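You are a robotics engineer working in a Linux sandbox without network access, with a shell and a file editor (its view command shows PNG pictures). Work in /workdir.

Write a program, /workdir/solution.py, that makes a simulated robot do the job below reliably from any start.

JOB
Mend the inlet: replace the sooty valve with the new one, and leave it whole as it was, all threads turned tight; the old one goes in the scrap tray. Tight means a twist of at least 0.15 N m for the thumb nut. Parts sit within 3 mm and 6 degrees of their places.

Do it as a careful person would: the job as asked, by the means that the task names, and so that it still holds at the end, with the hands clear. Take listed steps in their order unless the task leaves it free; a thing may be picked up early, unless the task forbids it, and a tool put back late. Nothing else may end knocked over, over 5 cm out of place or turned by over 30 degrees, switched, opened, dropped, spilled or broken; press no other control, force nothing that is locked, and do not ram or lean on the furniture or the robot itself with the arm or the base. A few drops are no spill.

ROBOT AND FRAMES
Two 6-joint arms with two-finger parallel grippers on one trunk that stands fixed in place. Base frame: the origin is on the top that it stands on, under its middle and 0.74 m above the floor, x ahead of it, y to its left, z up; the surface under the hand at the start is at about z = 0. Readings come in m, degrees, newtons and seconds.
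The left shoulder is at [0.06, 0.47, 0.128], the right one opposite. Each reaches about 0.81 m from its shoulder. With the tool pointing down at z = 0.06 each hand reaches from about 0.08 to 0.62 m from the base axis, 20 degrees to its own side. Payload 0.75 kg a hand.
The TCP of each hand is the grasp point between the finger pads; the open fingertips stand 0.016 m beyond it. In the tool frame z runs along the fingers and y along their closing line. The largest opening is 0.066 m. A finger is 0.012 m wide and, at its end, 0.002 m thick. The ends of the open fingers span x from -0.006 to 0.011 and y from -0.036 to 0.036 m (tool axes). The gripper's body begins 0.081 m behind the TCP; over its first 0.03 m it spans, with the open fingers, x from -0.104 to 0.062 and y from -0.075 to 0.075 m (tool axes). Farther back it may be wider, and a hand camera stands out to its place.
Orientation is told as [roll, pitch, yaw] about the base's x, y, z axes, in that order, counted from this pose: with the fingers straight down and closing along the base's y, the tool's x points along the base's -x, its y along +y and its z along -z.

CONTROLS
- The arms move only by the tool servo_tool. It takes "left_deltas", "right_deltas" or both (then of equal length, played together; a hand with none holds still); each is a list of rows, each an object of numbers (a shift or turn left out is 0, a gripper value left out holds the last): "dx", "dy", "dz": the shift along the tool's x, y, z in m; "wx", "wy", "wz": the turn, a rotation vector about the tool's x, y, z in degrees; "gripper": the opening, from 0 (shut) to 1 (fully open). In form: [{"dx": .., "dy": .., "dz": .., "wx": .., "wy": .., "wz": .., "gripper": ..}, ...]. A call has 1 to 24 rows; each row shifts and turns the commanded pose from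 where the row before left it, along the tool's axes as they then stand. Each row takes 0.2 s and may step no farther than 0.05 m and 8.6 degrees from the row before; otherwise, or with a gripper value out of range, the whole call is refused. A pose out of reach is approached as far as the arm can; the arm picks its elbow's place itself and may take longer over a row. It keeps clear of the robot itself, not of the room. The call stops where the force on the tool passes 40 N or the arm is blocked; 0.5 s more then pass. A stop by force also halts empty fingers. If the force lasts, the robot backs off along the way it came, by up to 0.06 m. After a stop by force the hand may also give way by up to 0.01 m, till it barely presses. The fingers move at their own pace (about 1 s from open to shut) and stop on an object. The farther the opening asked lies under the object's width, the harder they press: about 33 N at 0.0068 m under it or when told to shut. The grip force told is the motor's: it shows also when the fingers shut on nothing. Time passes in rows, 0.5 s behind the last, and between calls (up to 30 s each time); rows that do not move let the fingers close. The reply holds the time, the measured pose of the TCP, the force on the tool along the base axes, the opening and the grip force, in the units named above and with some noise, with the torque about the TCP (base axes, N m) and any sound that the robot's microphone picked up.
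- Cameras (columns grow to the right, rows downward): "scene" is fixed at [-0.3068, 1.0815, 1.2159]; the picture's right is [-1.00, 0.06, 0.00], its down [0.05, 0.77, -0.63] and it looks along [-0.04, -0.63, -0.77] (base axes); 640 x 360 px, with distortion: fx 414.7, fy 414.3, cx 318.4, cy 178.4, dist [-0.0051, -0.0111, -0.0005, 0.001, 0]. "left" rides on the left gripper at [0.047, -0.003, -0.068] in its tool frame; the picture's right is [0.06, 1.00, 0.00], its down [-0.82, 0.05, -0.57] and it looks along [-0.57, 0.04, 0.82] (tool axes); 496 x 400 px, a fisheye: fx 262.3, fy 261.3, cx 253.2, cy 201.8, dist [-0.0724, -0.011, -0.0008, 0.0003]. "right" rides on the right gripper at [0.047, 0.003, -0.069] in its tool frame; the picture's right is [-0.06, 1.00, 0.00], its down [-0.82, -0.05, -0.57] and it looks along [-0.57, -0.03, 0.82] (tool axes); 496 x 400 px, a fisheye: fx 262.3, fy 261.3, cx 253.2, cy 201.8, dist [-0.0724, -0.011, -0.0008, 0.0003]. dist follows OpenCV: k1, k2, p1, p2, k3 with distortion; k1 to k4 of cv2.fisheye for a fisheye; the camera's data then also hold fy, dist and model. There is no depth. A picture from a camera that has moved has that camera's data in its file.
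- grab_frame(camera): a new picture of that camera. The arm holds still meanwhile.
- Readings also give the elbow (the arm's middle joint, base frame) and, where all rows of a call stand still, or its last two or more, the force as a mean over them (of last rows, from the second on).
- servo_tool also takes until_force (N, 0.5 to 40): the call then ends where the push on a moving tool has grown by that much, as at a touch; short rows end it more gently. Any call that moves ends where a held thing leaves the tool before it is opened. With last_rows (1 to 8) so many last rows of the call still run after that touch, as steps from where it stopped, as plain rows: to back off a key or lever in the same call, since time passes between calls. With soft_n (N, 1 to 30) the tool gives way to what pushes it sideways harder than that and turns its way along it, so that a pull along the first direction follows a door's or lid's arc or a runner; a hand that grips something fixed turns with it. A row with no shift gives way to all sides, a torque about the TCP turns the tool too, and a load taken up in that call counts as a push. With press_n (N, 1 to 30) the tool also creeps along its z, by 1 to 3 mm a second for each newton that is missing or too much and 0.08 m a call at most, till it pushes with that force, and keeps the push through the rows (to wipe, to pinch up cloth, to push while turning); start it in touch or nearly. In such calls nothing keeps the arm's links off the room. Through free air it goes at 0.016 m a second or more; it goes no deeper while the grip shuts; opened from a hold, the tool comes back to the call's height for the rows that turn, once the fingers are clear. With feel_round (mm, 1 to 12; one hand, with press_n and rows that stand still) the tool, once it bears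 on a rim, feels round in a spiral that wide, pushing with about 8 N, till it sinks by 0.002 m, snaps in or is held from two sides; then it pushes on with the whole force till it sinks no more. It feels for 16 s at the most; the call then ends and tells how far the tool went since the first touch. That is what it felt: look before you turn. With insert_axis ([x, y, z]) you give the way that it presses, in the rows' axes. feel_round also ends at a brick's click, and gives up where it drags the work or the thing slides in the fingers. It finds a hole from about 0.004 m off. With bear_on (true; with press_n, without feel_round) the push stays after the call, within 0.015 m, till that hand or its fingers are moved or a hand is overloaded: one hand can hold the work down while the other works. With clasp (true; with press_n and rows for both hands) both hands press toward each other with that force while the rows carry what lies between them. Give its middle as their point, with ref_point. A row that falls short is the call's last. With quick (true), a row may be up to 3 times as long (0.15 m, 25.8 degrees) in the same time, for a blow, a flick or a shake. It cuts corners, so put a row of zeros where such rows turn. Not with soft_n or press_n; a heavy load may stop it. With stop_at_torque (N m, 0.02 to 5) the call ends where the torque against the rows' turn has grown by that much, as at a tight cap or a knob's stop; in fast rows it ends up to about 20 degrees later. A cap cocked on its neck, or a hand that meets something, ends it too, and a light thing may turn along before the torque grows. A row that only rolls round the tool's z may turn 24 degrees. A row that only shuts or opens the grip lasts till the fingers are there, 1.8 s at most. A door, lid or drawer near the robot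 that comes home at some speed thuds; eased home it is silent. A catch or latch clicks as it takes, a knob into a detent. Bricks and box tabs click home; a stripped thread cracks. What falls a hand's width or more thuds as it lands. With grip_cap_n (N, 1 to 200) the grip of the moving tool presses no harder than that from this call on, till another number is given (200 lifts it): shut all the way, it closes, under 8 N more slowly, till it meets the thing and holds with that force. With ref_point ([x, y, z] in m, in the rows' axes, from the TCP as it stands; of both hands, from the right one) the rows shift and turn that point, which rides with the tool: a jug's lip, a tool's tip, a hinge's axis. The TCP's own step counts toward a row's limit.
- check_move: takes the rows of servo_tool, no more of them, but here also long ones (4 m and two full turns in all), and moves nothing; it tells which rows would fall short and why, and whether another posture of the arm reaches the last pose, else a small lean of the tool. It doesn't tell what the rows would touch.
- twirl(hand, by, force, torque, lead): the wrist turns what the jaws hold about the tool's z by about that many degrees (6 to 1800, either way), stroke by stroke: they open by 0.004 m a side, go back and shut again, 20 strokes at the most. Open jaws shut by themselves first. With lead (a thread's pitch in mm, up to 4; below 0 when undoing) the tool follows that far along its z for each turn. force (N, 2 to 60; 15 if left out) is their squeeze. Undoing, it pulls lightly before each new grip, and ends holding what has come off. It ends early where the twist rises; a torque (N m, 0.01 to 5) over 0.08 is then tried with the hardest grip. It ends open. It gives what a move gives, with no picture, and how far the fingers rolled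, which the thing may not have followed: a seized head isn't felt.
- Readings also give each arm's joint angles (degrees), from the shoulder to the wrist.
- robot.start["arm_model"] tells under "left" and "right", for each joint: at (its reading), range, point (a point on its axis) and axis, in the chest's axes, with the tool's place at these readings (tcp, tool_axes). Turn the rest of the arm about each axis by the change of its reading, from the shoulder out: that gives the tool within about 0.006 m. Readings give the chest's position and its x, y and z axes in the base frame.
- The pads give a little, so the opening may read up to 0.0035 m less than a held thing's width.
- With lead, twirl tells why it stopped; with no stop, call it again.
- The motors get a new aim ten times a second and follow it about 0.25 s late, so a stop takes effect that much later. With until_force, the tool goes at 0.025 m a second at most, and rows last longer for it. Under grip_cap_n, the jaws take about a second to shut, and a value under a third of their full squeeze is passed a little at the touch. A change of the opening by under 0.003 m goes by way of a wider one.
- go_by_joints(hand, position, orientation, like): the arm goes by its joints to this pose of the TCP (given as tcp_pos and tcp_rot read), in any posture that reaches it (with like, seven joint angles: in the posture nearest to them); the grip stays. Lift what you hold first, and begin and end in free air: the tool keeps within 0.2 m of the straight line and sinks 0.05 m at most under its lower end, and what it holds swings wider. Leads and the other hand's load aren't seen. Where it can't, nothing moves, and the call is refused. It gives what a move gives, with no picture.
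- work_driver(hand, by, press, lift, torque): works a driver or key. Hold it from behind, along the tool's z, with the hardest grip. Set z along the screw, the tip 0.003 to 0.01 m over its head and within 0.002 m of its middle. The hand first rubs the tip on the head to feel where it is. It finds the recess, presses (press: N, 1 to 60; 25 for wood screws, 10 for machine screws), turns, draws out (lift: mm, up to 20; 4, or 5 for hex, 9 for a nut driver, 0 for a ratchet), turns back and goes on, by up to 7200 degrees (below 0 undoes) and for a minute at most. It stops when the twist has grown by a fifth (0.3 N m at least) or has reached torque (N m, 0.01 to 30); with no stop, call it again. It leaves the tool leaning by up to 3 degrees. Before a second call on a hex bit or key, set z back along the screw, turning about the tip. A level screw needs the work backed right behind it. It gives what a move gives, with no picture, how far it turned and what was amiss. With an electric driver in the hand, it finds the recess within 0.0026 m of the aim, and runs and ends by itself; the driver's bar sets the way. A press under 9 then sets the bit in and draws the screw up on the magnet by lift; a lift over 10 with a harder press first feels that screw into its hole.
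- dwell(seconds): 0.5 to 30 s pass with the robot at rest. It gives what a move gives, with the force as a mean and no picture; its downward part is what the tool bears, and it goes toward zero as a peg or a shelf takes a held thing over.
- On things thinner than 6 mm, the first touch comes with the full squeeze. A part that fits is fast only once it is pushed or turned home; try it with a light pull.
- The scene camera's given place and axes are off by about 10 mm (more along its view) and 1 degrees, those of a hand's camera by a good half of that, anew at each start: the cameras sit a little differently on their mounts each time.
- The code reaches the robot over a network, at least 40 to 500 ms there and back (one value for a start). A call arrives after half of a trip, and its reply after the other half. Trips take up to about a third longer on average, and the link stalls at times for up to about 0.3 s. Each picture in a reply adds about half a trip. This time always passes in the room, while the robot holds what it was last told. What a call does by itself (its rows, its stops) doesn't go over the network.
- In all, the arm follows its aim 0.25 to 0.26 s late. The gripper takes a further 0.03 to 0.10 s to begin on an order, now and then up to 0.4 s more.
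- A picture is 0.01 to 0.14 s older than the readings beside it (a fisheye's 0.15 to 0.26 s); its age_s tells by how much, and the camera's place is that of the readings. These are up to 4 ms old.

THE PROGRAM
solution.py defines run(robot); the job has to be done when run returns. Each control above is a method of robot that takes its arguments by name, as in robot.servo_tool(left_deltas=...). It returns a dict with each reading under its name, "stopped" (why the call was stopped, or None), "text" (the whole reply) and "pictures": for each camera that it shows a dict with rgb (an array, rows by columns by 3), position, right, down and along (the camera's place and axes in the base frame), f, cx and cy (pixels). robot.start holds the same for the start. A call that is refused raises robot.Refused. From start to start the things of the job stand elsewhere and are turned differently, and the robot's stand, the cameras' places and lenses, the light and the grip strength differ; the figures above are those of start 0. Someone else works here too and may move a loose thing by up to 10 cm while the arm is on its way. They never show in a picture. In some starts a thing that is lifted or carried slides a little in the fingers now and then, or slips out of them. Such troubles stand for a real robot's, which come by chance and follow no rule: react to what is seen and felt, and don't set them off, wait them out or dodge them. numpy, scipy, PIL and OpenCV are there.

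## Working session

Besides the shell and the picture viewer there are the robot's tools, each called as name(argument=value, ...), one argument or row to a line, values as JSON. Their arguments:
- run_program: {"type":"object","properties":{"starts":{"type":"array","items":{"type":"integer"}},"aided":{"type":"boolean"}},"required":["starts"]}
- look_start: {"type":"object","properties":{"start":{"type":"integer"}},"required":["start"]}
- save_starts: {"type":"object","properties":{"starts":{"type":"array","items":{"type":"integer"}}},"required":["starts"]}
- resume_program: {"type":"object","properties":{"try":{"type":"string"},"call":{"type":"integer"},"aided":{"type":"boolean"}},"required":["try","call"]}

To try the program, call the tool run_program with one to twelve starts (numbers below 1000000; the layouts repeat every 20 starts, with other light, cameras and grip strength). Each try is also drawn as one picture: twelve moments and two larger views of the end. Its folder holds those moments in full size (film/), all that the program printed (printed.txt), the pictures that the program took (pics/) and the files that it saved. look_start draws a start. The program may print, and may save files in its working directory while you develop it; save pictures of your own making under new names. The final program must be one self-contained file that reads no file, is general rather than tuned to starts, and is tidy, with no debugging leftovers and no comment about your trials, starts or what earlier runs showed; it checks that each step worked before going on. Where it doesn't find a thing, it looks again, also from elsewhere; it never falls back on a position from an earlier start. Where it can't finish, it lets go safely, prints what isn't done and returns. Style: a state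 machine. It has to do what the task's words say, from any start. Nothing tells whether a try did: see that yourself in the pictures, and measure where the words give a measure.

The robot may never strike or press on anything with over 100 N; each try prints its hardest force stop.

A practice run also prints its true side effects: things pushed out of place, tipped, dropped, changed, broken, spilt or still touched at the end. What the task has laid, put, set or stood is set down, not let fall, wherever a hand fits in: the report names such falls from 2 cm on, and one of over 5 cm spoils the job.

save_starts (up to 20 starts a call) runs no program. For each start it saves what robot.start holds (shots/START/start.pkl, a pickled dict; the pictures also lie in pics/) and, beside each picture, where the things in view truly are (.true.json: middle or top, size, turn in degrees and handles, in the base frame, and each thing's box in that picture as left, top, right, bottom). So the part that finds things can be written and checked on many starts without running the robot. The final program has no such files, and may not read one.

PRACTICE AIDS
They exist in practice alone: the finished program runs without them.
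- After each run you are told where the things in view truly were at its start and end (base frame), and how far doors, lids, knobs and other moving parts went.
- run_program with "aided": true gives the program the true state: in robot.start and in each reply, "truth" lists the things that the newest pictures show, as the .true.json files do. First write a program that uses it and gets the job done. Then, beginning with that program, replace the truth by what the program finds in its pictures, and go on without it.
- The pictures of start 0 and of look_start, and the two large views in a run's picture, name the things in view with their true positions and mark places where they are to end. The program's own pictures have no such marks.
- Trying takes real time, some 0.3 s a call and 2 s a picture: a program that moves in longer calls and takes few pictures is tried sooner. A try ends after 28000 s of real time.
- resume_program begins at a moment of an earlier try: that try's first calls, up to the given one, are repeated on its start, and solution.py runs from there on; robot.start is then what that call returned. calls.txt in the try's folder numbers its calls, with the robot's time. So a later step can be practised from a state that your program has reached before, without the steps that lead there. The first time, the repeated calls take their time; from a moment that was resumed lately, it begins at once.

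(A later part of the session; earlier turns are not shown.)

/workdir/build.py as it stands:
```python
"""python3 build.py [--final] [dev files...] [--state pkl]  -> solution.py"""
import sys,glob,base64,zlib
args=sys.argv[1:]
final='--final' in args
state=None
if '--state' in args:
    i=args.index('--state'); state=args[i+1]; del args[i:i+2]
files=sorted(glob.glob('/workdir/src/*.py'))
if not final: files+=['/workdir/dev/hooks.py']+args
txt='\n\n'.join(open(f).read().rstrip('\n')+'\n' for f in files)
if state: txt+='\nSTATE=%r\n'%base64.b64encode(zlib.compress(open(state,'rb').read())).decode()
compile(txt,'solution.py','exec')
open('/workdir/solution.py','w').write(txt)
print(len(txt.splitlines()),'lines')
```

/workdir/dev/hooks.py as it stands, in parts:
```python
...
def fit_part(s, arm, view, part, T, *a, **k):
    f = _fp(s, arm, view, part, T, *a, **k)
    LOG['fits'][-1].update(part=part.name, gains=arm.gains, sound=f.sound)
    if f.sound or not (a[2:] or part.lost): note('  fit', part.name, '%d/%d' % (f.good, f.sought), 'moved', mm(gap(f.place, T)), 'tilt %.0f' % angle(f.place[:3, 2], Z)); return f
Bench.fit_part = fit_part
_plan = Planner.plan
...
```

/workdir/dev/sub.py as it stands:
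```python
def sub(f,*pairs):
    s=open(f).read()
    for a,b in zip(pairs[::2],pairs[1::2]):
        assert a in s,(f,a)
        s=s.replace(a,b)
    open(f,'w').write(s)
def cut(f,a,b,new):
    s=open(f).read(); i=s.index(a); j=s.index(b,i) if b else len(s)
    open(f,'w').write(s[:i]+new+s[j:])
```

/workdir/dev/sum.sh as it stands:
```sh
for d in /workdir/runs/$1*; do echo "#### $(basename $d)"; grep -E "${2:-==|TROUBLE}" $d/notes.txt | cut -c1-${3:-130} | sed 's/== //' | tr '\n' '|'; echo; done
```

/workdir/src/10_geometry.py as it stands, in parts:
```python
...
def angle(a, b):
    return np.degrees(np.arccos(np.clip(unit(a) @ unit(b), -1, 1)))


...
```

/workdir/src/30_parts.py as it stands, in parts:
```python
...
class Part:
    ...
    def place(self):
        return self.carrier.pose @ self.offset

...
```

run_program(
  starts=[6,7,8,9,10,11,12,13,14,15],
  aided=true,
)

```text
start 6: the program ran to its end; ended at 42 s after 13 calls; force stops 0; side effects: none; picture: runs/014_start6/film.png
truly, at the start (base frame, m): new valve middle [0.246, 0.077, 0.029], turned 74.0 degrees; inlet manifold middle [0.345, 0.02, 0.13], turned -90.0 degrees; thumb nut middle [0.36, 0.058, 0.135], turned -90.0 degrees; thumb nut middle [0.36, -0.018, 0.135], turned -90.0 degrees; sooty valve middle [0.36, 0.02, 0.094], turned -90.0 degrees; scrap tray top [0.31, -0.155, 0.016], turned -90.0 degrees; inlet housing middle [0.36, 0.02, 0.07], turned -90.0 degrees; scrap tray middle [0.31, -0.155, 0.027], turned -90.0 degrees; reed valve board middle [0.36, 0.02, 0.021], turned -90.0 degrees; reed valve leaflet middle [0.608, -0.001, 0.133], turned -94.0 degrees
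truly, at the end (base frame, m): new valve middle [0.246, 0.077, 0.029], turned 74.0 degrees; inlet manifold middle [0.345, 0.02, 0.13], turned -90.0 degrees; thumb nut middle [0.36, 0.058, 0.135], turned -90.0 degrees; thumb nut middle [0.36, -0.018, 0.135], turned -90.0 degrees; sooty valve middle [0.36, 0.02, 0.094], turned -90.0 degrees; scrap tray top [0.31, -0.155, 0.016], turned -90.0 degrees; scrap tray middle [0.31, -0.155, 0.027], turned -90.0 degrees; inlet housing middle [0.36, 0.02, 0.07], turned -90.0 degrees; reed valve board middle [0.36, 0.02, 0.021], turned -90.0 degrees; workshop manual middle [0.605, -0.38, 0.009], turned -84.0 degrees
Traceback (most recent call last):
  File "solution.py", line 1897, in run
    try: main(Spy(robot))
         ~~~~^^^^^^^^^^^^
  File "solution.py", line 1891, in main
    if not STATE: return _run(robot)
                         ~~~~^^^^^^^
  File "solution.py", line 1801, in run
    Job(robot).run()
    ~~~~~~~~~~~~~~^^
  File "solution.py", line 1626, in run
    state = getattr(self, state)()
  File "solution.py", line 1855, in g
    return f(s)
  File "solution.py", line 1698, in search
    if not (self.find_on_housing(arm, view, part) or self.locate(arm, view, part)):
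                                                     ~~~~~~~~~~~^^^^^^^^^^^^^^^^^
  File "solution.py", line 1064, in locate
    fits = [fit for fit in fits if fit.sound]
                                   ^^^^^^^^^
AttributeError: 'NoneType' object has no attribute 'sound'

calls 13 pics 5 cpu 6

start 7: the program ran to its end; ended at 41 s after 13 calls; force stops 0; side effects: none; picture: runs/014_start7/film.png
truly, at the start (base frame, m): new valve middle [0.229, 0.234, 0.021], turned 174.0 degrees; inlet manifold middle [0.195, -0.03, 0.13], turned -90.0 degrees; thumb nut middle [0.21, 0.008, 0.135], turned -90.0 degrees; thumb nut middle [0.21, -0.068, 0.135], turned -90.0 degrees; sooty valve middle [0.21, -0.03, 0.094], turned -90.0 degrees; scrap tray top [0.16, -0.205, 0.016], turned -90.0 degrees; inlet housing middle [0.21, -0.03, 0.07], turned -90.0 degrees; reed valve leaflet middle [0.454, -0.088, 0.133], turned -93.0 degrees; scrap tray middle [0.16, -0.205, 0.027], turned -90.0 degrees; reed valve board middle [0.21, -0.03, 0.021], turned -90.0 degrees
truly, at the end (base frame, m): new valve middle [0.229, 0.234, 0.021], turned 174.0 degrees; inlet manifold middle [0.195, -0.03, 0.13], turned -90.0 degrees; thumb nut middle [0.21, 0.008, 0.135], turned -90.0 degrees; thumb nut middle [0.21, -0.068, 0.135], turned -90.0 degrees; sooty valve middle [0.21, -0.03, 0.094], turned -90.0 degrees; scrap tray top [0.16, -0.205, 0.016], turned -90.0 degrees; scrap tray middle [0.16, -0.205, 0.027], turned -90.0 degrees; inlet housing middle [0.21, -0.03, 0.07], turned -90.0 degrees; reed valve board middle [0.21, -0.03, 0.021], turned -90.0 degrees; workshop manual middle [0.455, -0.43, 0.009], turned -84.0 degrees; reed valve leaflet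 middle [0.454, -0.088, 0.133], turned -93.0 degrees
Traceback (most recent call last):
  File "solution.py", line 1897, in run
    try: main(Spy(robot))
         ~~~~^^^^^^^^^^^^
  File "solution.py", line 1891, in main
    if not STATE: return _run(robot)
                         ~~~~^^^^^^^
  File "solution.py", line 1801, in run
    Job(robot).run()
    ~~~~~~~~~~~~~~^^
  File "solution.py", line 1626, in run
    state = getattr(self, state)()
  File "solution.py", line 1855, in g
    return f(s)
  File "solution.py", line 1698, in search
    if not (self.find_on_housing(arm, view, part) or self.locate(arm, view, part)):
                                                     ~~~~~~~~~~~^^^^^^^^^^^^^^^^^
  File "solution.py", line 1064, in locate
    fits = [fit for fit in fits if fit.sound]
                                   ^^^^^^^^^
AttributeError: 'NoneType' object has no attribute 'sound'

calls 13 pics 5 cpu 6

start 8: the program ran to its end; ended at 39 s after 13 calls; force stops 0; side effects: none; picture: runs/014_start8/film.png
truly, at the start (base frame, m): new valve middle [0.236, 0.267, 0.029], turned 106.0 degrees; inlet manifold middle [0.295, 0.02, 0.13], turned -90.0 degrees; thumb nut middle [0.31, 0.058, 0.135], turned -90.0 degrees; thumb nut middle [0.31, -0.018, 0.135], turned -90.0 degrees; sooty valve middle [0.31, 0.02, 0.094], turned -90.0 degrees; scrap tray top [0.26, -0.155, 0.016], turned -90.0 degrees; scrap tray middle [0.26, -0.155, 0.027], turned -90.0 degrees; inlet housing middle [0.31, 0.02, 0.07], turned -90.0 degrees; reed valve board middle [0.31, 0.02, 0.021], turned -90.0 degrees; reed valve leaflet middle [0.56, 0.017, 0.133], turned -93.0 degrees
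truly, at the end (base frame, m): new valve middle [0.236, 0.267, 0.029], turned 106.0 degrees; inlet manifold middle [0.295, 0.02, 0.13], turned -90.0 degrees; thumb nut middle [0.31, 0.058, 0.135], turned -90.0 degrees; thumb nut middle [0.31, -0.018, 0.135], turned -90.0 degrees; sooty valve middle [0.31, 0.02, 0.094], turned -90.0 degrees; scrap tray top [0.26, -0.155, 0.016], turned -90.0 degrees; scrap tray middle [0.26, -0.155, 0.027], turned -90.0 degrees; inlet housing middle [0.31, 0.02, 0.07], turned -90.0 degrees; reed valve board middle [0.31, 0.02, 0.021], turned -90.0 degrees; workshop manual middle [0.555, -0.38, 0.009], turned -84.0 degrees
Traceback (most recent call last):
  File "solution.py", line 1897, in run
    try: main(Spy(robot))
         ~~~~^^^^^^^^^^^^
  File "solution.py", line 1891, in main
    if not STATE: return _run(robot)
                         ~~~~^^^^^^^
  File "solution.py", line 1801, in run
    Job(robot).run()
    ~~~~~~~~~~~~~~^^
  File "solution.py", line 1626, in run
    state = getattr(self, state)()
  File "solution.py", line 1855, in g
    return f(s)
  File "solution.py", line 1698, in search
    if not (self.find_on_housing(arm, view, part) or self.locate(arm, view, part)):
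                                                     ~~~~~~~~~~~^^^^^^^^^^^^^^^^^
  File "solution.py", line 1064, in locate
    fits = [fit for fit in fits if fit.sound]
                                   ^^^^^^^^^
AttributeError: 'NoneType' object has no attribute 'sound'

calls 13 pics 5 cpu 6

start 9: the program ran to its end; ended at 38 s after 13 calls; force stops 0; side effects: none; picture: runs/014_start9/film.png
truly, at the start (base frame, m): new valve middle [0.112, 0.092, 0.017], turned -166.0 degrees; inlet manifold middle [0.245, 0.02, 0.13], turned -90.0 degrees; thumb nut middle [0.26, 0.058, 0.135], turned -90.0 degrees; thumb nut middle [0.26, -0.018, 0.135], turned -90.0 degrees; sooty valve middle [0.26, 0.02, 0.094], turned -90.0 degrees; scrap tray top [0.21, -0.155, 0.016], turned -90.0 degrees; inlet housing middle [0.26, 0.02, 0.07], turned -90.0 degrees; scrap tray middle [0.21, -0.155, 0.027], turned -90.0 degrees; reed valve board middle [0.26, 0.02, 0.021], turned -90.0 degrees; reed valve leaflet middle [0.505, 0.021, 0.133], turned -93.0 degrees
truly, at the end (base frame, m): new valve middle [0.112, 0.092, 0.017], turned -166.0 degrees; inlet manifold middle [0.245, 0.02, 0.13], turned -90.0 degrees; thumb nut middle [0.26, 0.058, 0.135], turned -90.0 degrees; thumb nut middle [0.26, -0.018, 0.135], turned -90.0 degrees; sooty valve middle [0.26, 0.02, 0.094], turned -90.0 degrees; scrap tray top [0.21, -0.155, 0.016], turned -90.0 degrees; scrap tray middle [0.21, -0.155, 0.027], turned -90.0 degrees; inlet housing middle [0.26, 0.02, 0.07], turned -90.0 degrees; reed valve board middle [0.26, 0.02, 0.021], turned -90.0 degrees; workshop manual middle [0.505, -0.38, 0.009], turned -84.0 degrees
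Traceback (most recent call last):
  File "solution.py", line 1897, in run
    try: main(Spy(robot))
         ~~~~^^^^^^^^^^^^
  File "solution.py", line 1891, in main
    if not STATE: return _run(robot)
                         ~~~~^^^^^^^
  File "solution.py", line 1801, in run
    Job(robot).run()
    ~~~~~~~~~~~~~~^^
  File "solution.py", line 1626, in run
    state = getattr(self, state)()
  File "solution.py", line 1855, in g
    return f(s)
  File "solution.py", line 1698, in search
    if not (self.find_on_housing(arm, view, part) or self.locate(arm, view, part)):
                                                     ~~~~~~~~~~~^^^^^^^^^^^^^^^^^
  File "solution.py", line 1064, in locate
    fits = [fit for fit in fits if fit.sound]
                                   ^^^^^^^^^
AttributeError: 'NoneType' object has no attribute 'sound'

calls 13 pics 5 cpu 6

start 10: the program ran to its end; ended at 40 s after 13 calls; force stops 0; side effects: none; picture: runs/014_start10/film.png
truly, at the start (base frame, m): new valve middle [0.38, 0.165, 0.024], turned 30.0 degrees; inlet manifold middle [0.345, 0.02, 0.13], turned -90.0 degrees; thumb nut middle [0.36, 0.058, 0.135], turned -90.0 degrees; thumb nut middle [0.36, -0.018, 0.135], turned -90.0 degrees; sooty valve middle [0.36, 0.02, 0.094], turned -90.0 degrees; scrap tray top [0.31, -0.155, 0.016], turned -90.0 degrees; scrap tray middle [0.31, -0.155, 0.027], turned -90.0 degrees; inlet housing middle [0.36, 0.02, 0.07], turned -90.0 degrees; reed valve board middle [0.36, 0.02, 0.021], turned -90.0 degrees; reed valve leaflet middle [0.614, 0.015, 0.133], turned -89.0 degrees
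truly, at the end (base frame, m): new valve middle [0.38, 0.165, 0.024], turned 30.0 degrees; inlet manifold middle [0.345, 0.02, 0.13], turned -90.0 degrees; thumb nut middle [0.36, 0.058, 0.135], turned -90.0 degrees; thumb nut middle [0.36, -0.018, 0.135], turned -90.0 degrees; sooty valve middle [0.36, 0.02, 0.094], turned -90.0 degrees; scrap tray top [0.31, -0.155, 0.016], turned -90.0 degrees; scrap tray middle [0.31, -0.155, 0.027], turned -90.0 degrees; inlet housing middle [0.36, 0.02, 0.07], turned -90.0 degrees; reed valve board middle [0.36, 0.02, 0.021], turned -90.0 degrees; workshop manual middle [0.605, -0.38, 0.009], turned -84.0 degrees
Traceback (most recent call last):
  File "solution.py", line 1897, in run
    try: main(Spy(robot))
         ~~~~^^^^^^^^^^^^
  File "solution.py", line 1891, in main
    if not STATE: return _run(robot)
                         ~~~~^^^^^^^
  File "solution.py", line 1801, in run
    Job(robot).run()
    ~~~~~~~~~~~~~~^^
  File "solution.py", line 1626, in run
    state = getattr(self, state)()
  File "solution.py", line 1855, in g
    return f(s)
  File "solution.py", line 1698, in search
    if not (self.find_on_housing(arm, view, part) or self.locate(arm, view, part)):
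                                                     ~~~~~~~~~~~^^^^^^^^^^^^^^^^^
  File "solution.py", line 1064, in locate
    fits = [fit for fit in fits if fit.sound]
                                   ^^^^^^^^^
AttributeError: 'NoneType' object has no attribute 'sound'

calls 13 pics 5 cpu 6

start 11: the program ran to its end; ended at 40 s after 13 calls; force stops 0; side effects: none; picture: runs/014_start11/film.png
truly, at the start (base frame, m): new valve middle [0.086, 0.134, 0.012], turned -92.0 degrees; inlet manifold middle [0.246, -0.03, 0.13], turned -90.0 degrees; thumb nut middle [0.26, 0.008, 0.135], turned -90.0 degrees; thumb nut middle [0.26, -0.068, 0.135], turned -90.0 degrees; sooty valve middle [0.26, -0.03, 0.094], turned -90.0 degrees; scrap tray top [0.21, -0.205, 0.016], turned -90.0 degrees; inlet housing middle [0.26, -0.03, 0.07], turned -90.0 degrees; scrap tray middle [0.21, -0.205, 0.027], turned -90.0 degrees; reed valve board middle [0.26, -0.03, 0.021], turned -90.0 degrees; reed valve leaflet middle [0.508, -0.009, 0.133], turned -91.0 degrees; workshop manual middle [0.505, -0.43, 0.009], turned -84.0 degrees
truly, at the end (base frame, m): new valve middle [0.086, 0.134, 0.012], turned -92.0 degrees; inlet manifold middle [0.246, -0.03, 0.13], turned -90.0 degrees; thumb nut middle [0.26, 0.008, 0.135], turned -90.0 degrees; thumb nut middle [0.26, -0.068, 0.135], turned -90.0 degrees; sooty valve middle [0.26, -0.03, 0.094], turned -90.0 degrees; scrap tray top [0.21, -0.205, 0.016], turned -90.0 degrees; scrap tray middle [0.21, -0.205, 0.027], turned -90.0 degrees; inlet housing middle [0.26, -0.03, 0.07], turned -90.0 degrees; reed valve board middle [0.26, -0.03, 0.021], turned -90.0 degrees; workshop manual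 middle [0.505, -0.43, 0.009], turned -84.0 degrees
Traceback (most recent call last):
  File "solution.py", line 1897, in run
    try: main(Spy(robot))
         ~~~~^^^^^^^^^^^^
  File "solution.py", line 1891, in main
    if not STATE: return _run(robot)
                         ~~~~^^^^^^^
  File "solution.py", line 1801, in run
    Job(robot).run()
    ~~~~~~~~~~~~~~^^
  File "solution.py", line 1626, in run
    state = getattr(self, state)()
  File "solution.py", line 1855, in g
    return f(s)
  File "solution.py", line 1698, in search
    if not (self.find_on_housing(arm, view, part) or self.locate(arm, view, part)):
                                                     ~~~~~~~~~~~^^^^^^^^^^^^^^^^^
  File "solution.py", line 1064, in locate
    fits = [fit for fit in fits if fit.sound]
                                   ^^^^^^^^^
AttributeError: 'NoneType' object has no attribute 'sound'

calls 13 pics 5 cpu 6

start 12: the program ran to its end; ended at 39 s after 13 calls; force stops 0; side effects: none; picture: runs/014_start12/film.png
truly, at the start (base frame, m): new valve middle [0.15, 0.164, 0.012], turned -130.0 degrees; inlet manifold middle [0.295, -0.08, 0.13], turned -90.0 degrees; thumb nut middle [0.31, -0.042, 0.135], turned -90.0 degrees; thumb nut middle [0.31, -0.118, 0.135], turned -90.0 degrees; sooty valve middle [0.31, -0.08, 0.094], turned -90.0 degrees; scrap tray top [0.26, -0.255, 0.016], turned -90.0 degrees; scrap tray middle [0.26, -0.255, 0.027], turned -90.0 degrees; inlet housing middle [0.31, -0.08, 0.07], turned -90.0 degrees; reed valve board middle [0.31, -0.08, 0.021], turned -90.0 degrees; reed valve leaflet middle [0.559, -0.029, 0.133], turned -90.0 degrees; workshop manual middle [0.555, -0.48, 0.009], turned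 -84.0 degrees
truly, at the end (base frame, m): new valve middle [0.15, 0.164, 0.012], turned -130.0 degrees; inlet manifold middle [0.295, -0.08, 0.13], turned -90.0 degrees; thumb nut middle [0.31, -0.042, 0.135], turned -90.0 degrees; thumb nut middle [0.31, -0.118, 0.135], turned -90.0 degrees; sooty valve middle [0.31, -0.08, 0.094], turned -90.0 degrees; scrap tray top [0.26, -0.255, 0.016], turned -90.0 degrees; scrap tray middle [0.26, -0.255, 0.027], turned -90.0 degrees; inlet housing middle [0.31, -0.08, 0.07], turned -90.0 degrees; reed valve board middle [0.31, -0.08, 0.021], turned -90.0 degrees; workshop manual middle [0.555, -0.48, 0.009], turned -84.0 degrees
Traceback (most recent call last):
  File "solution.py", line 1897, in run
    try: main(Spy(robot))
         ~~~~^^^^^^^^^^^^
  File "solution.py", line 1891, in main
    if not STATE: return _run(robot)
                         ~~~~^^^^^^^
  File "solution.py", line 1801, in run
    Job(robot).run()
    ~~~~~~~~~~~~~~^^
  File "solution.py", line 1626, in run
    state = getattr(self, state)()
  File "solution.py", line 1855, in g
    return f(s)
  File "solution.py", line 1698, in search
    if not (self.find_on_housing(arm, view, part) or self.locate(arm, view, part)):
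                                                     ~~~~~~~~~~~^^^^^^^^^^^^^^^^^
  File "solution.py", line 1064, in locate
    fits = [fit for fit in fits if fit.sound]
                                   ^^^^^^^^^
AttributeError: 'NoneType' object has no attribute 'sound'

calls 13 pics 5 cpu 6

start 13: the program ran to its end; ended at 48 s after 16 calls; force stops 0; side effects: none; picture: runs/014_start13/film.png
truly, at the start (base frame, m): new valve middle [0.154, 0.174, 0.012], turned 137.0 degrees; inlet manifold middle [0.295, 0.02, 0.13], turned -90.0 degrees; thumb nut middle [0.31, 0.058, 0.135], turned -90.0 degrees; thumb nut middle [0.31, -0.018, 0.135], turned -90.0 degrees; sooty valve middle [0.31, 0.02, 0.094], turned -90.0 degrees; scrap tray top [0.26, -0.155, 0.016], turned -90.0 degrees; inlet housing middle [0.31, 0.02, 0.07], turned -90.0 degrees; scrap tray middle [0.26, -0.155, 0.027], turned -90.0 degrees; reed valve board middle [0.31, 0.02, 0.021], turned -90.0 degrees; reed valve leaflet middle [0.545, 0.015, 0.133], turned -90.0 degrees
truly, at the end (base frame, m): new valve middle [0.154, 0.174, 0.012], turned 137.0 degrees; inlet manifold middle [0.295, 0.02, 0.13], turned -90.0 degrees; thumb nut middle [0.31, 0.058, 0.135], turned -90.0 degrees; thumb nut middle [0.31, -0.018, 0.135], turned -90.0 degrees; sooty valve middle [0.31, 0.02, 0.094], turned -90.0 degrees; scrap tray top [0.26, -0.155, 0.016], turned -90.0 degrees; scrap tray middle [0.26, -0.155, 0.027], turned -90.0 degrees; inlet housing middle [0.31, 0.02, 0.07], turned -90.0 degrees; reed valve leaflet middle [0.545, 0.015, 0.133], turned -90.0 degrees; reed valve board middle [0.31, 0.02, 0.021], turned -90.0 degrees; workshop manual middle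 [0.555, -0.38, 0.009], turned -84.0 degrees
Traceback (most recent call last):
  File "solution.py", line 1897, in run
    try: main(Spy(robot))
         ~~~~^^^^^^^^^^^^
  File "solution.py", line 1891, in main
    if not STATE: return _run(robot)
                         ~~~~^^^^^^^
  File "solution.py", line 1801, in run
    Job(robot).run()
    ~~~~~~~~~~~~~~^^
  File "solution.py", line 1626, in run
    state = getattr(self, state)()
  File "solution.py", line 1855, in g
    return f(s)
  File "solution.py", line 1698, in search
    if not (self.find_on_housing(arm, view, part) or self.locate(arm, view, part)):
                                                     ~~~~~~~~~~~^^^^^^^^^^^^^^^^^
  File "solution.py", line 1064, in locate
    fits = [fit for fit in fits if fit.sound]
                                   ^^^^^^^^^
AttributeError: 'NoneType' object has no attribute 'sound'

calls 16 pics 6 cpu 7

start 14: the program ran to its end; ended at 39 s after 13 calls; force stops 0; side effects: none; picture: runs/014_start14/film.png
truly, at the start (base frame, m): new valve middle [0.204, 0.168, 0.029], turned 119.0 degrees; inlet manifold middle [0.296, -0.03, 0.13], turned -90.0 degrees; thumb nut middle [0.31, 0.008, 0.135], turned -90.0 degrees; thumb nut middle [0.31, -0.068, 0.135], turned -90.0 degrees; sooty valve middle [0.31, -0.03, 0.094], turned -90.0 degrees; scrap tray top [0.26, -0.205, 0.016], turned -90.0 degrees; inlet housing middle [0.31, -0.03, 0.07], turned -90.0 degrees; scrap tray middle [0.26, -0.205, 0.027], turned -90.0 degrees; reed valve board middle [0.31, -0.03, 0.021], turned -90.0 degrees; reed valve leaflet middle [0.57, 0.095, 0.133], turned -90.0 degrees
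truly, at the end (base frame, m): new valve middle [0.204, 0.168, 0.029], turned 119.0 degrees; inlet manifold middle [0.296, -0.03, 0.13], turned -90.0 degrees; thumb nut middle [0.31, 0.008, 0.135], turned -90.0 degrees; thumb nut middle [0.31, -0.068, 0.135], turned -90.0 degrees; sooty valve middle [0.31, -0.03, 0.094], turned -90.0 degrees; scrap tray top [0.26, -0.205, 0.016], turned -90.0 degrees; scrap tray middle [0.26, -0.205, 0.027], turned -90.0 degrees; inlet housing middle [0.31, -0.03, 0.07], turned -90.0 degrees; reed valve board middle [0.31, -0.03, 0.021], turned -90.0 degrees; workshop manual middle [0.555, -0.43, 0.009], turned -84.0 degrees
Traceback (most recent call last):
  File "solution.py", line 1897, in run
    try: main(Spy(robot))
         ~~~~^^^^^^^^^^^^
  File "solution.py", line 1891, in main
    if not STATE: return _run(robot)
                         ~~~~^^^^^^^
  File "solution.py", line 1801, in run
    Job(robot).run()
    ~~~~~~~~~~~~~~^^
  File "solution.py", line 1626, in run
    state = getattr(self, state)()
  File "solution.py", line 1855, in g
    return f(s)
  File "solution.py", line 1698, in search
    if not (self.find_on_housing(arm, view, part) or self.locate(arm, view, part)):
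                                                     ~~~~~~~~~~~^^^^^^^^^^^^^^^^^
  File "solution.py", line 1064, in locate
    fits = [fit for fit in fits if fit.sound]
                                   ^^^^^^^^^
AttributeError: 'NoneType' object has no attribute 'sound'

calls 13 pics 5 cpu 6

start 15: the program ran to its end; ended at 41 s after 13 calls; force stops 0; side effects: none; picture: runs/014_start15/film.png
truly, at the start (base frame, m): new valve middle [0.223, 0.206, 0.024], turned -142.0 degrees; inlet manifold middle [0.246, -0.03, 0.13], turned -90.0 degrees; thumb nut middle [0.26, 0.008, 0.135], turned -90.0 degrees; thumb nut middle [0.26, -0.068, 0.135], turned -90.0 degrees; sooty valve middle [0.26, -0.03, 0.094], turned -90.0 degrees; scrap tray top [0.21, -0.205, 0.016], turned -90.0 degrees; inlet housing middle [0.26, -0.03, 0.07], turned -90.0 degrees; scrap tray middle [0.21, -0.205, 0.027], turned -90.0 degrees; reed valve board middle [0.26, -0.03, 0.021], turned -90.0 degrees; reed valve leaflet middle [0.507, 0.008, 0.133], turned -91.0 degrees; workshop manual middle [0.505, -0.43, 0.009], turned -84.0 degrees
truly, at the end (base frame, m): new valve middle [0.223, 0.206, 0.024], turned -142.0 degrees; inlet manifold middle [0.246, -0.03, 0.13], turned -90.0 degrees; thumb nut middle [0.26, 0.008, 0.135], turned -90.0 degrees; thumb nut middle [0.26, -0.068, 0.135], turned -90.0 degrees; sooty valve middle [0.26, -0.03, 0.094], turned -90.0 degrees; scrap tray top [0.21, -0.205, 0.016], turned -90.0 degrees; scrap tray middle [0.21, -0.205, 0.027], turned -90.0 degrees; inlet housing middle [0.26, -0.03, 0.07], turned -90.0 degrees; reed valve board middle [0.26, -0.03, 0.021], turned -90.0 degrees; workshop manual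 middle [0.505, -0.43, 0.009], turned -84.0 degrees
Traceback (most recent call last):
  File "solution.py", line 1897, in run
    try: main(Spy(robot))
         ~~~~^^^^^^^^^^^^
  File "solution.py", line 1891, in main
    if not STATE: return _run(robot)
                         ~~~~^^^^^^^
  File "solution.py", line 1801, in run
    Job(robot).run()
    ~~~~~~~~~~~~~~^^
  File "solution.py", line 1626, in run
    state = getattr(self, state)()
  File "solution.py", line 1855, in g
    return f(s)
  File "solution.py", line 1698, in search
    if not (self.find_on_housing(arm, view, part) or self.locate(arm, view, part)):
                                                     ~~~~~~~~~~~^^^^^^^^^^^^^^^^^
  File "solution.py", line 1064, in locate
    fits = [fit for fit in fits if fit.sound]
                                   ^^^^^^^^^
AttributeError: 'NoneType' object has no attribute 'sound'

calls 13 pics 5 cpu 6
```

```bash
cd /workdir && python3 - <<'E'
import sys; sys.path.insert(0,'dev')
from sub import *
sub('dev/hooks.py',"angle(f.place[:3, 2], Z)); return f","angle(f.place[:3, 2], Z))\n    return f")
E
rm -rf runs/014_*; python3 build.py
```

```text
1902 lines
```

run_program(
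  starts=[6],
  aided=true,
)

```text
start 6: the program ran to its end; ended at 1742 s after 739 calls; force stops 0; side effects: none; picture: runs/015_start6/film.png
truly, at the start (base frame, m): new valve middle [0.246, 0.077, 0.029], turned 74.0 degrees; inlet manifold middle [0.345, 0.02, 0.13], turned -90.0 degrees; thumb nut middle [0.36, 0.058, 0.135], turned -90.0 degrees; thumb nut middle [0.36, -0.018, 0.135], turned -90.0 degrees; sooty valve middle [0.36, 0.02, 0.094], turned -90.0 degrees; scrap tray top [0.31, -0.155, 0.016], turned -90.0 degrees; inlet housing middle [0.36, 0.02, 0.07], turned -90.0 degrees; scrap tray middle [0.31, -0.155, 0.027], turned -90.0 degrees; reed valve board middle [0.36, 0.02, 0.021], turned -90.0 degrees; reed valve leaflet middle [0.608, -0.001, 0.133], turned -94.0 degrees
truly, at the end (base frame, m): new valve middle [0.36, 0.02, 0.094], turned 90.0 degrees; inlet manifold middle [0.347, 0.02, 0.13], turned -90.0 degrees; thumb nut middle [0.279, 0.464, 0.009], turned 124.0 degrees; sooty valve middle [0.312, -0.189, 0.033], turned -90.0 degrees; scrap tray top [0.31, -0.155, 0.016], turned -90.0 degrees; scrap tray middle [0.31, -0.155, 0.027], turned -90.0 degrees; workshop manual middle [0.605, -0.38, 0.009], turned -84.0 degrees; mug middle [0.65, -0.55, 0.048], turned -130.0 degrees
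start_nut: the left arm finds no clear way
start_nut: the left arm finds no clear way
start_nut: the left arm finds no clear way
start_nut: the left arm finds no clear way
start_nut: the left arm finds no clear way
start_nut: the left arm finds no clear way
Not finished: the nuts have not both been tightened
calls 739 pics 109 cpu 124
```

```bash
cd /workdir; sh dev/sum.sh 015; grep -v " fit " runs/015_start6/notes.txt | cut -c1-170 | awk '/== start_nut/{f=1} f' | head -120
```

```text
#### 015_start6
0 find_bench|0 survey|10 search|13 search|16 unscrew|82 unscrew|149 lift_manifold|172 scrap_old|194 fit_valve|234 fit_manifold|262 start_nut|321 tighten|383 start_nut|397 TROUBLE the left arm finds no clear way|397 recover|415 survey|424 start_nut|434 TROUBLE the left arm finds no clear way|434 recover|452 survey|461 start_nut|474 TROUBLE the left arm finds no clear way|474 recover|493 survey|502 start_nut|514 TROUBLE the left arm finds no clear way|514 recover|533 survey|542 start_nut|553 TROUBLE the left arm finds no clear way|553 recover|571 survey|580 start_nut|594 TROUBLE the left arm finds no clear way|594 give_up|
262 == start_nut
262 plan thumb nut left g10 [-209. 238. 3.] to [1. 37. 117.] cpu 1.2
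265 look l 21/25 corr [-1.2 2.5 -2.7 0.4 0.2 -0.1] slid [0. 0.2 -0.1] at [-208 239 72]
268 close 0.0208 0.022
271 look l 17/21 corr [0. 0. 0. 0. 0. 0.] slid [0. 0. 0.] at [-211 242 55]
271 hold 0.0202 [1.3 -0.1 1. 0.1 0.3 0.]
274 look l 150/164 corr [-0.2 0. 3. -0.4 -0.3 0.] slid [0.1 -0.2 0.] at [1 40 169]
274 hold 0.0202 [1.3 0.1 0.8 0.2 0.2 0.2]
276 look l 155/171 corr [-0.2 0.2 -0.1 0. 0. 0.] slid [0. 0. 0.] at [3 39 162]
276 hold 0.0202 [1.3 0.1 0.7 0.7 0.3 0.2]
282 over [0.2 0.1 2. 0. 0. 0.1]
284 look l 153/171 corr [0.2 -0.1 0. -0.1 0. 0.] slid [-0.2 0. 0.1] at [1 38 158]
284 hold 0.0202 [1. 0. 1.1 0.9 -0.7 0.1]
284 seen [1.1 -0.3 -0.8 0.3 -0.5 0.1] felt -0.4
286 look l 157/173 corr [0.1 -0.1 -0.1 0. 0. 0.] slid [0. 0. 0.] at [1 39 160]
286 hold 0.0202 [1.1 0. 1. 1. 0.4 0.1]
291 over [0.9 -0.1 1.7 0. 0. 0.]
293 look l 146/171 corr [0. 0. 0. 0. 0. 0.] slid [0.1 0. 0.] at [2 38 158]
293 hold 0.0202 [1.1 0. 1. 0.7 0.3 0.1]
293 seen [1.2 -0.8 -0.7 -0.5 -0.2 0.] felt -0.7
295 look l 155/171 corr [0.1 0. 0. 0. 0. 0.] slid [0. 0. 0.] at [0 40 162]
295 hold 0.0202 [1.1 0. 1. 0.7 0.5 0.2]
299 over [-1.4 0.7 2.1 0. 0. -0.1]
301 look l 146/169 corr [0. 0. -0.2 0. 0. 0.] slid [0. -0.1 0.] at [1 38 158]
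301 hold 0.0202 [1.1 0. 1.1 0.7 -1.1 0.2]
301 seen [-0.1 0. -1.4 1.1 -0.1 -0.1] felt -1.1
303 look l 142/169 corr [0.1 0. -0.1 0. 0. 0.] slid [0. 0. 0.] at [1 38 158]
303 hold 0.0202 [1.1 0. 1.1 0.7 -1.2 0.2]
309 over [0.3 -1.5 2.3 -0.1 0. 0.]
311 look l 156/175 corr [0.1 -0.1 0.1 0. 0. 0.] slid [0. 0.1 0.] at [2 36 158]
311 hold 0.0202 [1.1 -0.1 1.2 0.8 -1.3 0.3]
311 seen [1.4 -2.9 -0.9 -0.4 -0.5 -0.1] felt -0.9
313 look l 157/170 corr [0. 0. 0. 0. 0. 0.] slid [0. 0. 0.] at [1 38 161]
313 hold 0.0202 [1.1 -0.1 1.1 1.1 -2.8 0.3]
315 over [-0.2 1.1 2.4 0.1 0.1 0.1]
317 look l 155/172 corr [-0.1 0. -0.2 0. 0. 0.] slid [0.2 0. 0.] at [0 40 154]
317 hold 0.0202 [1.3 0.1 1.1 1.1 -1.8 0.6]
317 seen [-0.6 0.5 -4.7 -0.9 -0.2 -0.4] felt -4.6
317 true True 0.005297900273925918
321 == tighten
321 plan thumb nut left g5 [1. 37. 121.] to [1. 37. 121.] cpu 0.4
324 look l 169/218 corr [-0.3 0.5 -0.2 0.1 0.1 0.] slid [-0.4 0.5 0.] at [2 37 195]
330 look l 163/237 corr [0.2 -0.5 0.5 -0.1 0. -0.3] slid [-0.2 0.1 0.1] at [1 38 153]
330 gauge 5.1
331 grip 0.0202 [-0.3 -0.4 0.1] -0.01
337 grip 0.0202 [-0.2 -0.6 0.6] 0.0
343 grip 0.0202 [-0.4 -0.2 1.] 0.02
349 look l 176/238 corr [-0.1 0. -0.1 0. 0.1 0.] slid [-0.3 0.1 0.1] at [0 38 152]
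349 gauge 2.7
350 grip 0.0202 [-0.2 0.1 1.3] -0.02
359 grip 0.0202 [-0.4 0.3 0.8] 0.0
365 grip 0.0202 [-0.2 0.4 0.9] 0.02
371 look l 181/240 corr [-0.1 -0.1 -0.1 0. 0. 0.] slid [-0.1 0.1 0.] at [0 39 149]
371 gauge 0.3
372 grip 0.0202 [-0.3 0.5 0.6] 0.03
375 wring [-71.4 -73.7] 0.19 0.0202
376 wring [-68.4 -70.7] 0.18 0.0202
377 wring [-65.4 -68.] 0.18 0.0202
378 wring [-62.4 -65.5] 0.24 0.0202
379 wring [-59.4 -62.8] 0.31 0.0202
383 look l 165/220 corr [0.4 -0.1 0.1 0. -0.1 0.] slid [0.4 -0.4 -0.3] at [0 37 188]
383 gauge -1.6
383 == start_nut
383 plan thumb nut left g19 [-165. -158. 0.] to [-0. -38. 117.] cpu 1.6
386 look l 0/0 corr [0. 0. 0. 0. 0. 0.] slid [0. 0. 0.] at [-156 -135 68]
392 close 0.0208 0.022
395 look l 0/0 corr [0. 0. 0. 0. 0. 0.] slid [0. 0. 0.] at [-162 -151 53]
395 hold 0.0205 [0. -0.1 -0.6 0.2 -0.3 -0.1]
397 TROUBLE the left arm finds no clear way
397 == recover
401 look l 31/39 corr [-0.3 0.7 -0.2 0.1 0.3 0.1] slid [0. -0.1 0.] at [-70 449 313]
404 look l 0/0 corr [0. 0. 0. 0. 0. 0.] slid [0. 0. 0.] at [-161 -161 44]
404 hold 0.0205 [0.5 0.1 -1.3 0.4 -0.8 0.1]
410 set down thumb nut [0.9 -0.5 4.3 -0.4 -0.2 -0.1]
413 look l 0/0 corr [0. 0. 0. 0. 0. 0.] slid [0. 0. 0.] at [-165 -137 76]
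413 lies thumb nut [1.4 -0.7 -1.6 0.1 -0.6 -0.1]
415 == survey
417 look r 136/181 corr [-0.7 0.1 0. -0.3 -0.4 -0.3] slid [1. 0.7 0.4] at [-2 -75 234]
419 look r 136/178 corr [0.8 -0.2 0.3 0.2 0. 0.1] slid [0.4 0.6 0.1] at [1 -60 201]
422 look l 166/200 corr [-0.1 -0.6 -0.4 0. -0.1 0.] slid [0.2 -0.1 -0.1] at [8 59 233]
424 look l 162/179 corr [0.1 -0.1 0.4 0. 0.1 0.2] slid [-0.1 0.1 0.] at [3 60 197]
424 == start_nut
424 plan thumb nut left g17 [-164. -161. -2.] to [2. -37. 117.] cpu 1.6
426 look l 0/0 corr [0. 0. 0. 0. 0. 0.] slid [0. 0. 0.] at [-150 -138 70]
429 close 0.0208 0.022
432 look l 0/0 corr [0. 0. 0. 0. 0. 0.] slid [0. 0. 0.] at [-163 -159 50]
432 hold 0.0205 [-0.7 0. 0.4 -0.5 0.3 0.4]
434 TROUBLE the left arm finds no clear way
434 == recover
438 look l 35/43 corr [-0.5 0.2 0.5 0. 0.1 -0.1] slid [0.1 0. -0.1] at [-68 448 312]
441 look l 0/0 corr [0. 0. 0. 0. 0. 0.] slid [0. 0. 0.] at [-159 -161 45]
441 hold 0.0205 [-0.1 0.1 -0.4 0.1 -0.4 0.3]
447 set down thumb nut [-0.3 -1. 5.3 -0.5 -0.1 -0.1]
450 look l 0/0 corr [0. 0. 0. 0. 0. 0.] slid [0. 0. 0.] at [-171 -137 76]
450 lies thumb nut [-0.2 -0.5 -1.1 0.3 -0.1 -0.5]
452 == survey
454 look r 146/191 corr [-0.7 0.1 0.5 -0.1 0. -0.1] slid [-0.2 -0.2 0.] at [2 -73 234]
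456 look r 141/186 corr [0.6 -0.2 -0.3 0.1 0. 0.1] slid [0.2 0.2 0.1] at [2 -59 194]
459 look l 178/203 corr [0.1 -0.7 -0.8 -0.1 0. -0.1] slid [0.1 -0.1 0.] at [13 59 234]
461 look l 164/179 corr [0.5 -0.2 0.3 0. 0.1 0.2] slid [0. 0. 0.] at [3 61 195]
461 == start_nut
461 plan thumb nut left g15 [-165. -161. -1.] to [2. -37. 117.] cpu 1.6
463 look l 0/0 corr [0. 0. 0. 0. 0. 0.] slid [0. 0. 0.] at [-159 -135 71]
469 close 0.0208 0.022
472 look l 0/0 corr [0. 0. 0. 0. 0. 0.] slid [0. 0. 0.] at [-164 -161 52]
472 hold 0.0202 [-0.5 0. -0.3 -0.4 0.1 0.4]
474 TROUBLE the left arm finds no clear way
474 == recover
478 look l 36/43 corr [-0.6 0.3 0.2 0.1 0.1 -0.1] slid [0. 0. 0.] at [-67 448 313]
481 look l 0/0 corr [0. 0. 0. 0. 0. 0.] slid [0. 0. 0.] at [-161 -156 48]
481 hold 0.0202 [-0.3 0.1 -0.5 -0.5 -0.3 0.4]
488 set down thumb nut [0.6 -0.6 -1.8 -0.2 0. -0.1]
491 look l 0/0 corr [0. 0. 0. 0. 0. 0.] slid [0. 0. 0.] at [-158 -136 61]
491 lies thumb nut [0.3 -0.3 -2.2 0.4 -0.8 1.]
493 == survey
495 look r 150/192 corr [-0.2 0.6 -0.6 -0.1 0. 0.] slid [-0.1 -0.1 0.] at [-1 -75 235]
497 look r 139/177 corr [0.6 -0.5 0.4 0.1 0. 0.1] slid [0.1 0.1 0.] at [3 -59 202]
500 look l 167/197 corr [0.2 -0.8 0.1 -0.3 -0.1 -0.2] slid [0.1 -0.1 0.] at [13 62 233]
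502 look l 165/184 corr [0.3 0.2 -0.3 0.1 0.2 0.2] slid [0. 0. 0.] at [2 58 194]
502 == start_nut
```

View /workdir/runs/015_start6/film.png

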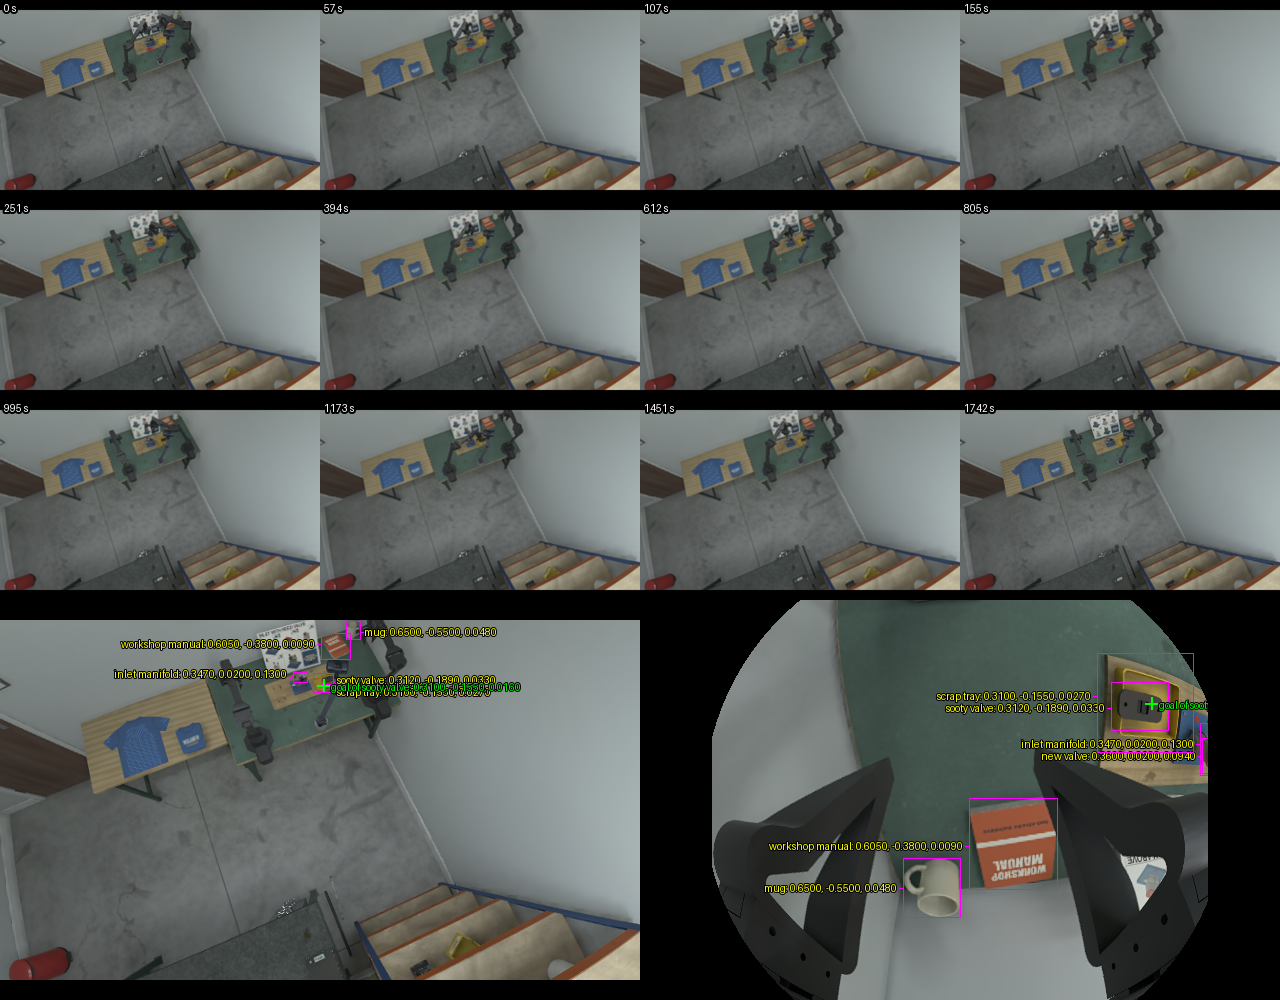

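```bash
cd /workdir && cut -c1-170 runs/015_start6/notes.txt | awk '$1>=172 && $1<=262' | grep -v "hold" | head -70; for r in runs/013_start* runs/015*; do echo $r; grep -E "==|over" $r/notes.txt | awk '/==/{if(n)printf "%s:%d ",s,n; s=$3;n=0} /over/{n++} END{print ""}'; done; python3 dev/show.py 015 274 276 284 317 -s 2.2 -c 2 -k 100 60 400 280 -m 2
```

```text
172 look l 0/0 corr [0. 0. 0. 0. 0. 0.] slid [0. 0. 0.] at [5 329 65]
172 fit manifold 95/115 moved [-0.2 0. -0.2 0.3 0.2 0.] tilt 0
172 lies manifold [1. -0.7 2.5 0. -0.1 0.3]
172 == scrap_old
172 plan sooty valve right g69 [0. 0. 104.] to [-44. -173. 38.] cpu 1.7
175 look r 160/172 corr [1.5 1.7 0.9 0.3 -0.3 0.2] slid [-0.3 -0.2 -0.1] at [2 -8 156]
180 close 0.0454 0.046
184 look r 30/34 corr [0. 0.2 -0.8 0. 0. 0.] slid [0. 0. 0.] at [-2 2 145]
184 fit sooty valve 108/126 moved [0.1 -0.7 -0.5 -0.2 -0.1 0.2] tilt 1
186 look r 8/8 corr [0. 0. 0. 0. 0. 0.] slid [0. 0. 0.] at [-45 -169 114]
186 fit sooty valve 112/124 moved [0. 0. 0. 0. -0.1 0.] tilt 4
186 fit scrap tray 38/62 moved [-5.8 0.2 -0.2 1. 0.1 1.3] tilt 3
186 fit scrap tray 43/53 moved [-2.2 6.3 -2. -0.1 0.3 -0.3] tilt 0
186 fit scrap tray 29/46 moved [-2.3 0.4 -2. -0.3 0.1 14.6] tilt 0
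186 fit scrap tray 36/50 moved [-10.3 -0.4 -2. -0.3 0. -15.3] tilt 0
186 fit scrap tray 2/44 moved [-1.1 0.6 0. 0.1 0. 3.9] tilt 0
188 look r 14/18 corr [0. 0. 0. 0. 0. 0.] slid [0. 0. 0.] at [-48 -211 74]
188 fit sooty valve 122/125 moved [0. 0. 0. 0. 0. 0.1] tilt 1
191 set down sooty valve [0.4 0.9 2.6 0.3 -0.3 0.1]
194 look r 18/39 corr [0. 0. 0. 0. 0. 0.] slid [0. 0. 0.] at [-51 -226 93]
194 fit sooty valve 94/94 moved [0.6 0.5 0. -0.7 -0.4 0.1] tilt 1
194 lies sooty valve [1. 1.4 2.6 -0.4 -0.7 0.2]
194 == fit_valve
194 plan new valve left g62 [-115. 59. 38.] to [0. -0. 104.] cpu 1.3
198 look l 49/52 corr [-1.3 0.4 -3. 0.4 0.2 -0.2] slid [0. 0. 0.] at [-112 66 82]
198 fit new valve 171/182 moved [0.1 -1.5 -1.8 0. 0.9 -0.1] tilt 1
201 close 0.0454 0.046
204 look l 42/50 corr [0. -0.3 0. 0. 0. 0.] slid [0. 0. 0.] at [-115 58 69]
204 fit new valve 214/243 moved [-0.1 0. -0.2 -0.4 0. 0.1] tilt 1
206 look l 25/30 corr [0.8 0.4 2.4 -0.2 -0.2 0.] slid [0.1 0. -0.1] at [-4 -39 183]
208 look l 23/23 corr [-0.4 0.3 -0.3 0.1 0.1 0.] slid [0. 0. 0.] at [0 -4 146]
208 fit new valve 199/238 moved [0. -0.1 -0.2 -0.1 0.3 0.] tilt 1
210 look l 39/44 corr [0.2 0. -0.1 0. 0. 0.1] slid [0. 0. 0.] at [1 -3 138]
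210 fit new valve 203/239 moved [0. 0. 0.1 0. 0. 0.] tilt 0
216 over [-0.9 1.2 3.1 0.2 0.2 -0.1]
218 look l 24/24 corr [0. 0.1 -0.2 0. 0. 0.] slid [0. 0. 0.] at [1 -3 139]
218 fit new valve 207/238 moved [0. 0. 0. 0. -0.1 0.] tilt 1
218 seen [0.8 -0.7 -1.4 -0.5 -0.3 0.1] felt -1.1
220 look l 22/22 corr [0.1 -0.1 0.2 0. 0. 0.] slid [0. 0. 0.] at [0 -2 147]
220 fit new valve 199/238 moved [0. -0.1 0. 0.1 0.2 0.] tilt 0
226 over [0.1 -0.1 0.6 0.2 0.1 -0.1]
228 look l 46/46 corr [0. 0. 0.2 0. 0. 0.] slid [0.1 0. -0.1] at [0 -3 135]
228 fit new valve 207/239 moved [0. 0.1 0. -0.1 -0.3 0.] tilt 0
228 seen [0.1 -0.6 -5.1 -0.3 -0.2 -0.2] felt -5.3
231 home [0. -0.5 -0.3 -0.4 -0.2 0.]
234 look l 84/88 corr [0.1 0. 0.2 -0.1 0. 0.] slid [0. -0.2 0.] at [0 6 153]
234 fit new valve 138/159 moved [0. -0.6 -1.7 0.2 0.1 -0.1] tilt 0
234 == fit_manifold
234 plan manifold left g52 [16. 329. 2.] to [0. -0. 111.] cpu 0.3
236 look l 0/0 corr [0. 0. 0. 0. 0. 0.] slid [0. 0. 0.] at [6 327 70]
236 fit manifold 99/115 moved [-1.5 -0.4 -1.8 -0.1 0.2 -0.4] tilt 0
240 close 0.0237 0.026
243 look l 0/0 corr [0. 0. 0. 0. 0. 0.] slid [0. 0. 0.] at [3 329 51]
243 fit manifold 118/135 moved [-0.3 0.1 0.2 0.1 -0.1 0.1] tilt 0
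245 look l 88/91 corr [0.3 -0.4 0.3 -0.2 -0.1 0.] slid [0.2 -0.3 0.] at [-8 -1 160]
245 fit manifold 115/135 moved [0. 0. 0. 0.1 0. 0.] tilt 1
247 look l 90/95 corr [0.2 0. 0.1 0. 0. 0.] slid [0. -0.1 0.] at [-7 -1 147]
247 fit manifold 115/135 moved [0. 0. -0.1 0. 0.1 0.] tilt 1
253 over [0.3 -0.5 2.1 -0.3 -0.1 0.1]
255 look l 93/95 corr [-0.1 0.1 -0.1 0. 0. 0.] slid [0.1 0. 0.1] at [-8 0 146]
255 fit manifold 114/136 moved [0. 0. 0.1 0. 0. 0.] tilt 0
255 seen [0.1 0.7 -6.5 0.1 0.1 0.1] felt -6.5
259 home [0.7 -0.5 -1.5 -0.3 -0.2 0.]
262 look l 73/80 corr [0.1 -0.1 0. 0. 0. 0.] slid [-0.1 0. 0.] at [-8 0 178]
262 fit manifold 103/111 moved [0.9 -0.8 -1.6 0. -0.1 -0.1] tilt 0
262 == start_nut
262 plan thumb nut left g10 [-209. 238. 3.] to [1. 37. 117.] cpu 1.2
runs/013_start0
fit_valve:5 fit_manifold:1 start_nut:1 start_nut:4 recover:1 recover:1 recover:1 
runs/013_start1
fit_valve:1 fit_manifold:1 start_nut:2 start_nut:1 
runs/013_start2
recover:1 fit_valve:6 fit_manifold:1 start_nut:1 start_nut:1 recover:1 recover:1 recover:1 recover:1 recover:1 recover:1 recover:1 recover:1 recover:1 recover:1 
runs/013_start3
fit_valve:1 fit_manifold:1 start_nut:1 start_nut:1 
runs/013_start4
fit_valve:1 fit_manifold:1 start_nut:1 start_nut:1 
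runs/013_start5
fit_valve:1 fit_manifold:1 start_nut:1 start_nut:1 
runs/015_start6
fit_valve:2 fit_manifold:1 start_nut:5 recover:1 recover:1 recover:1 recover:1 recover:1 
```

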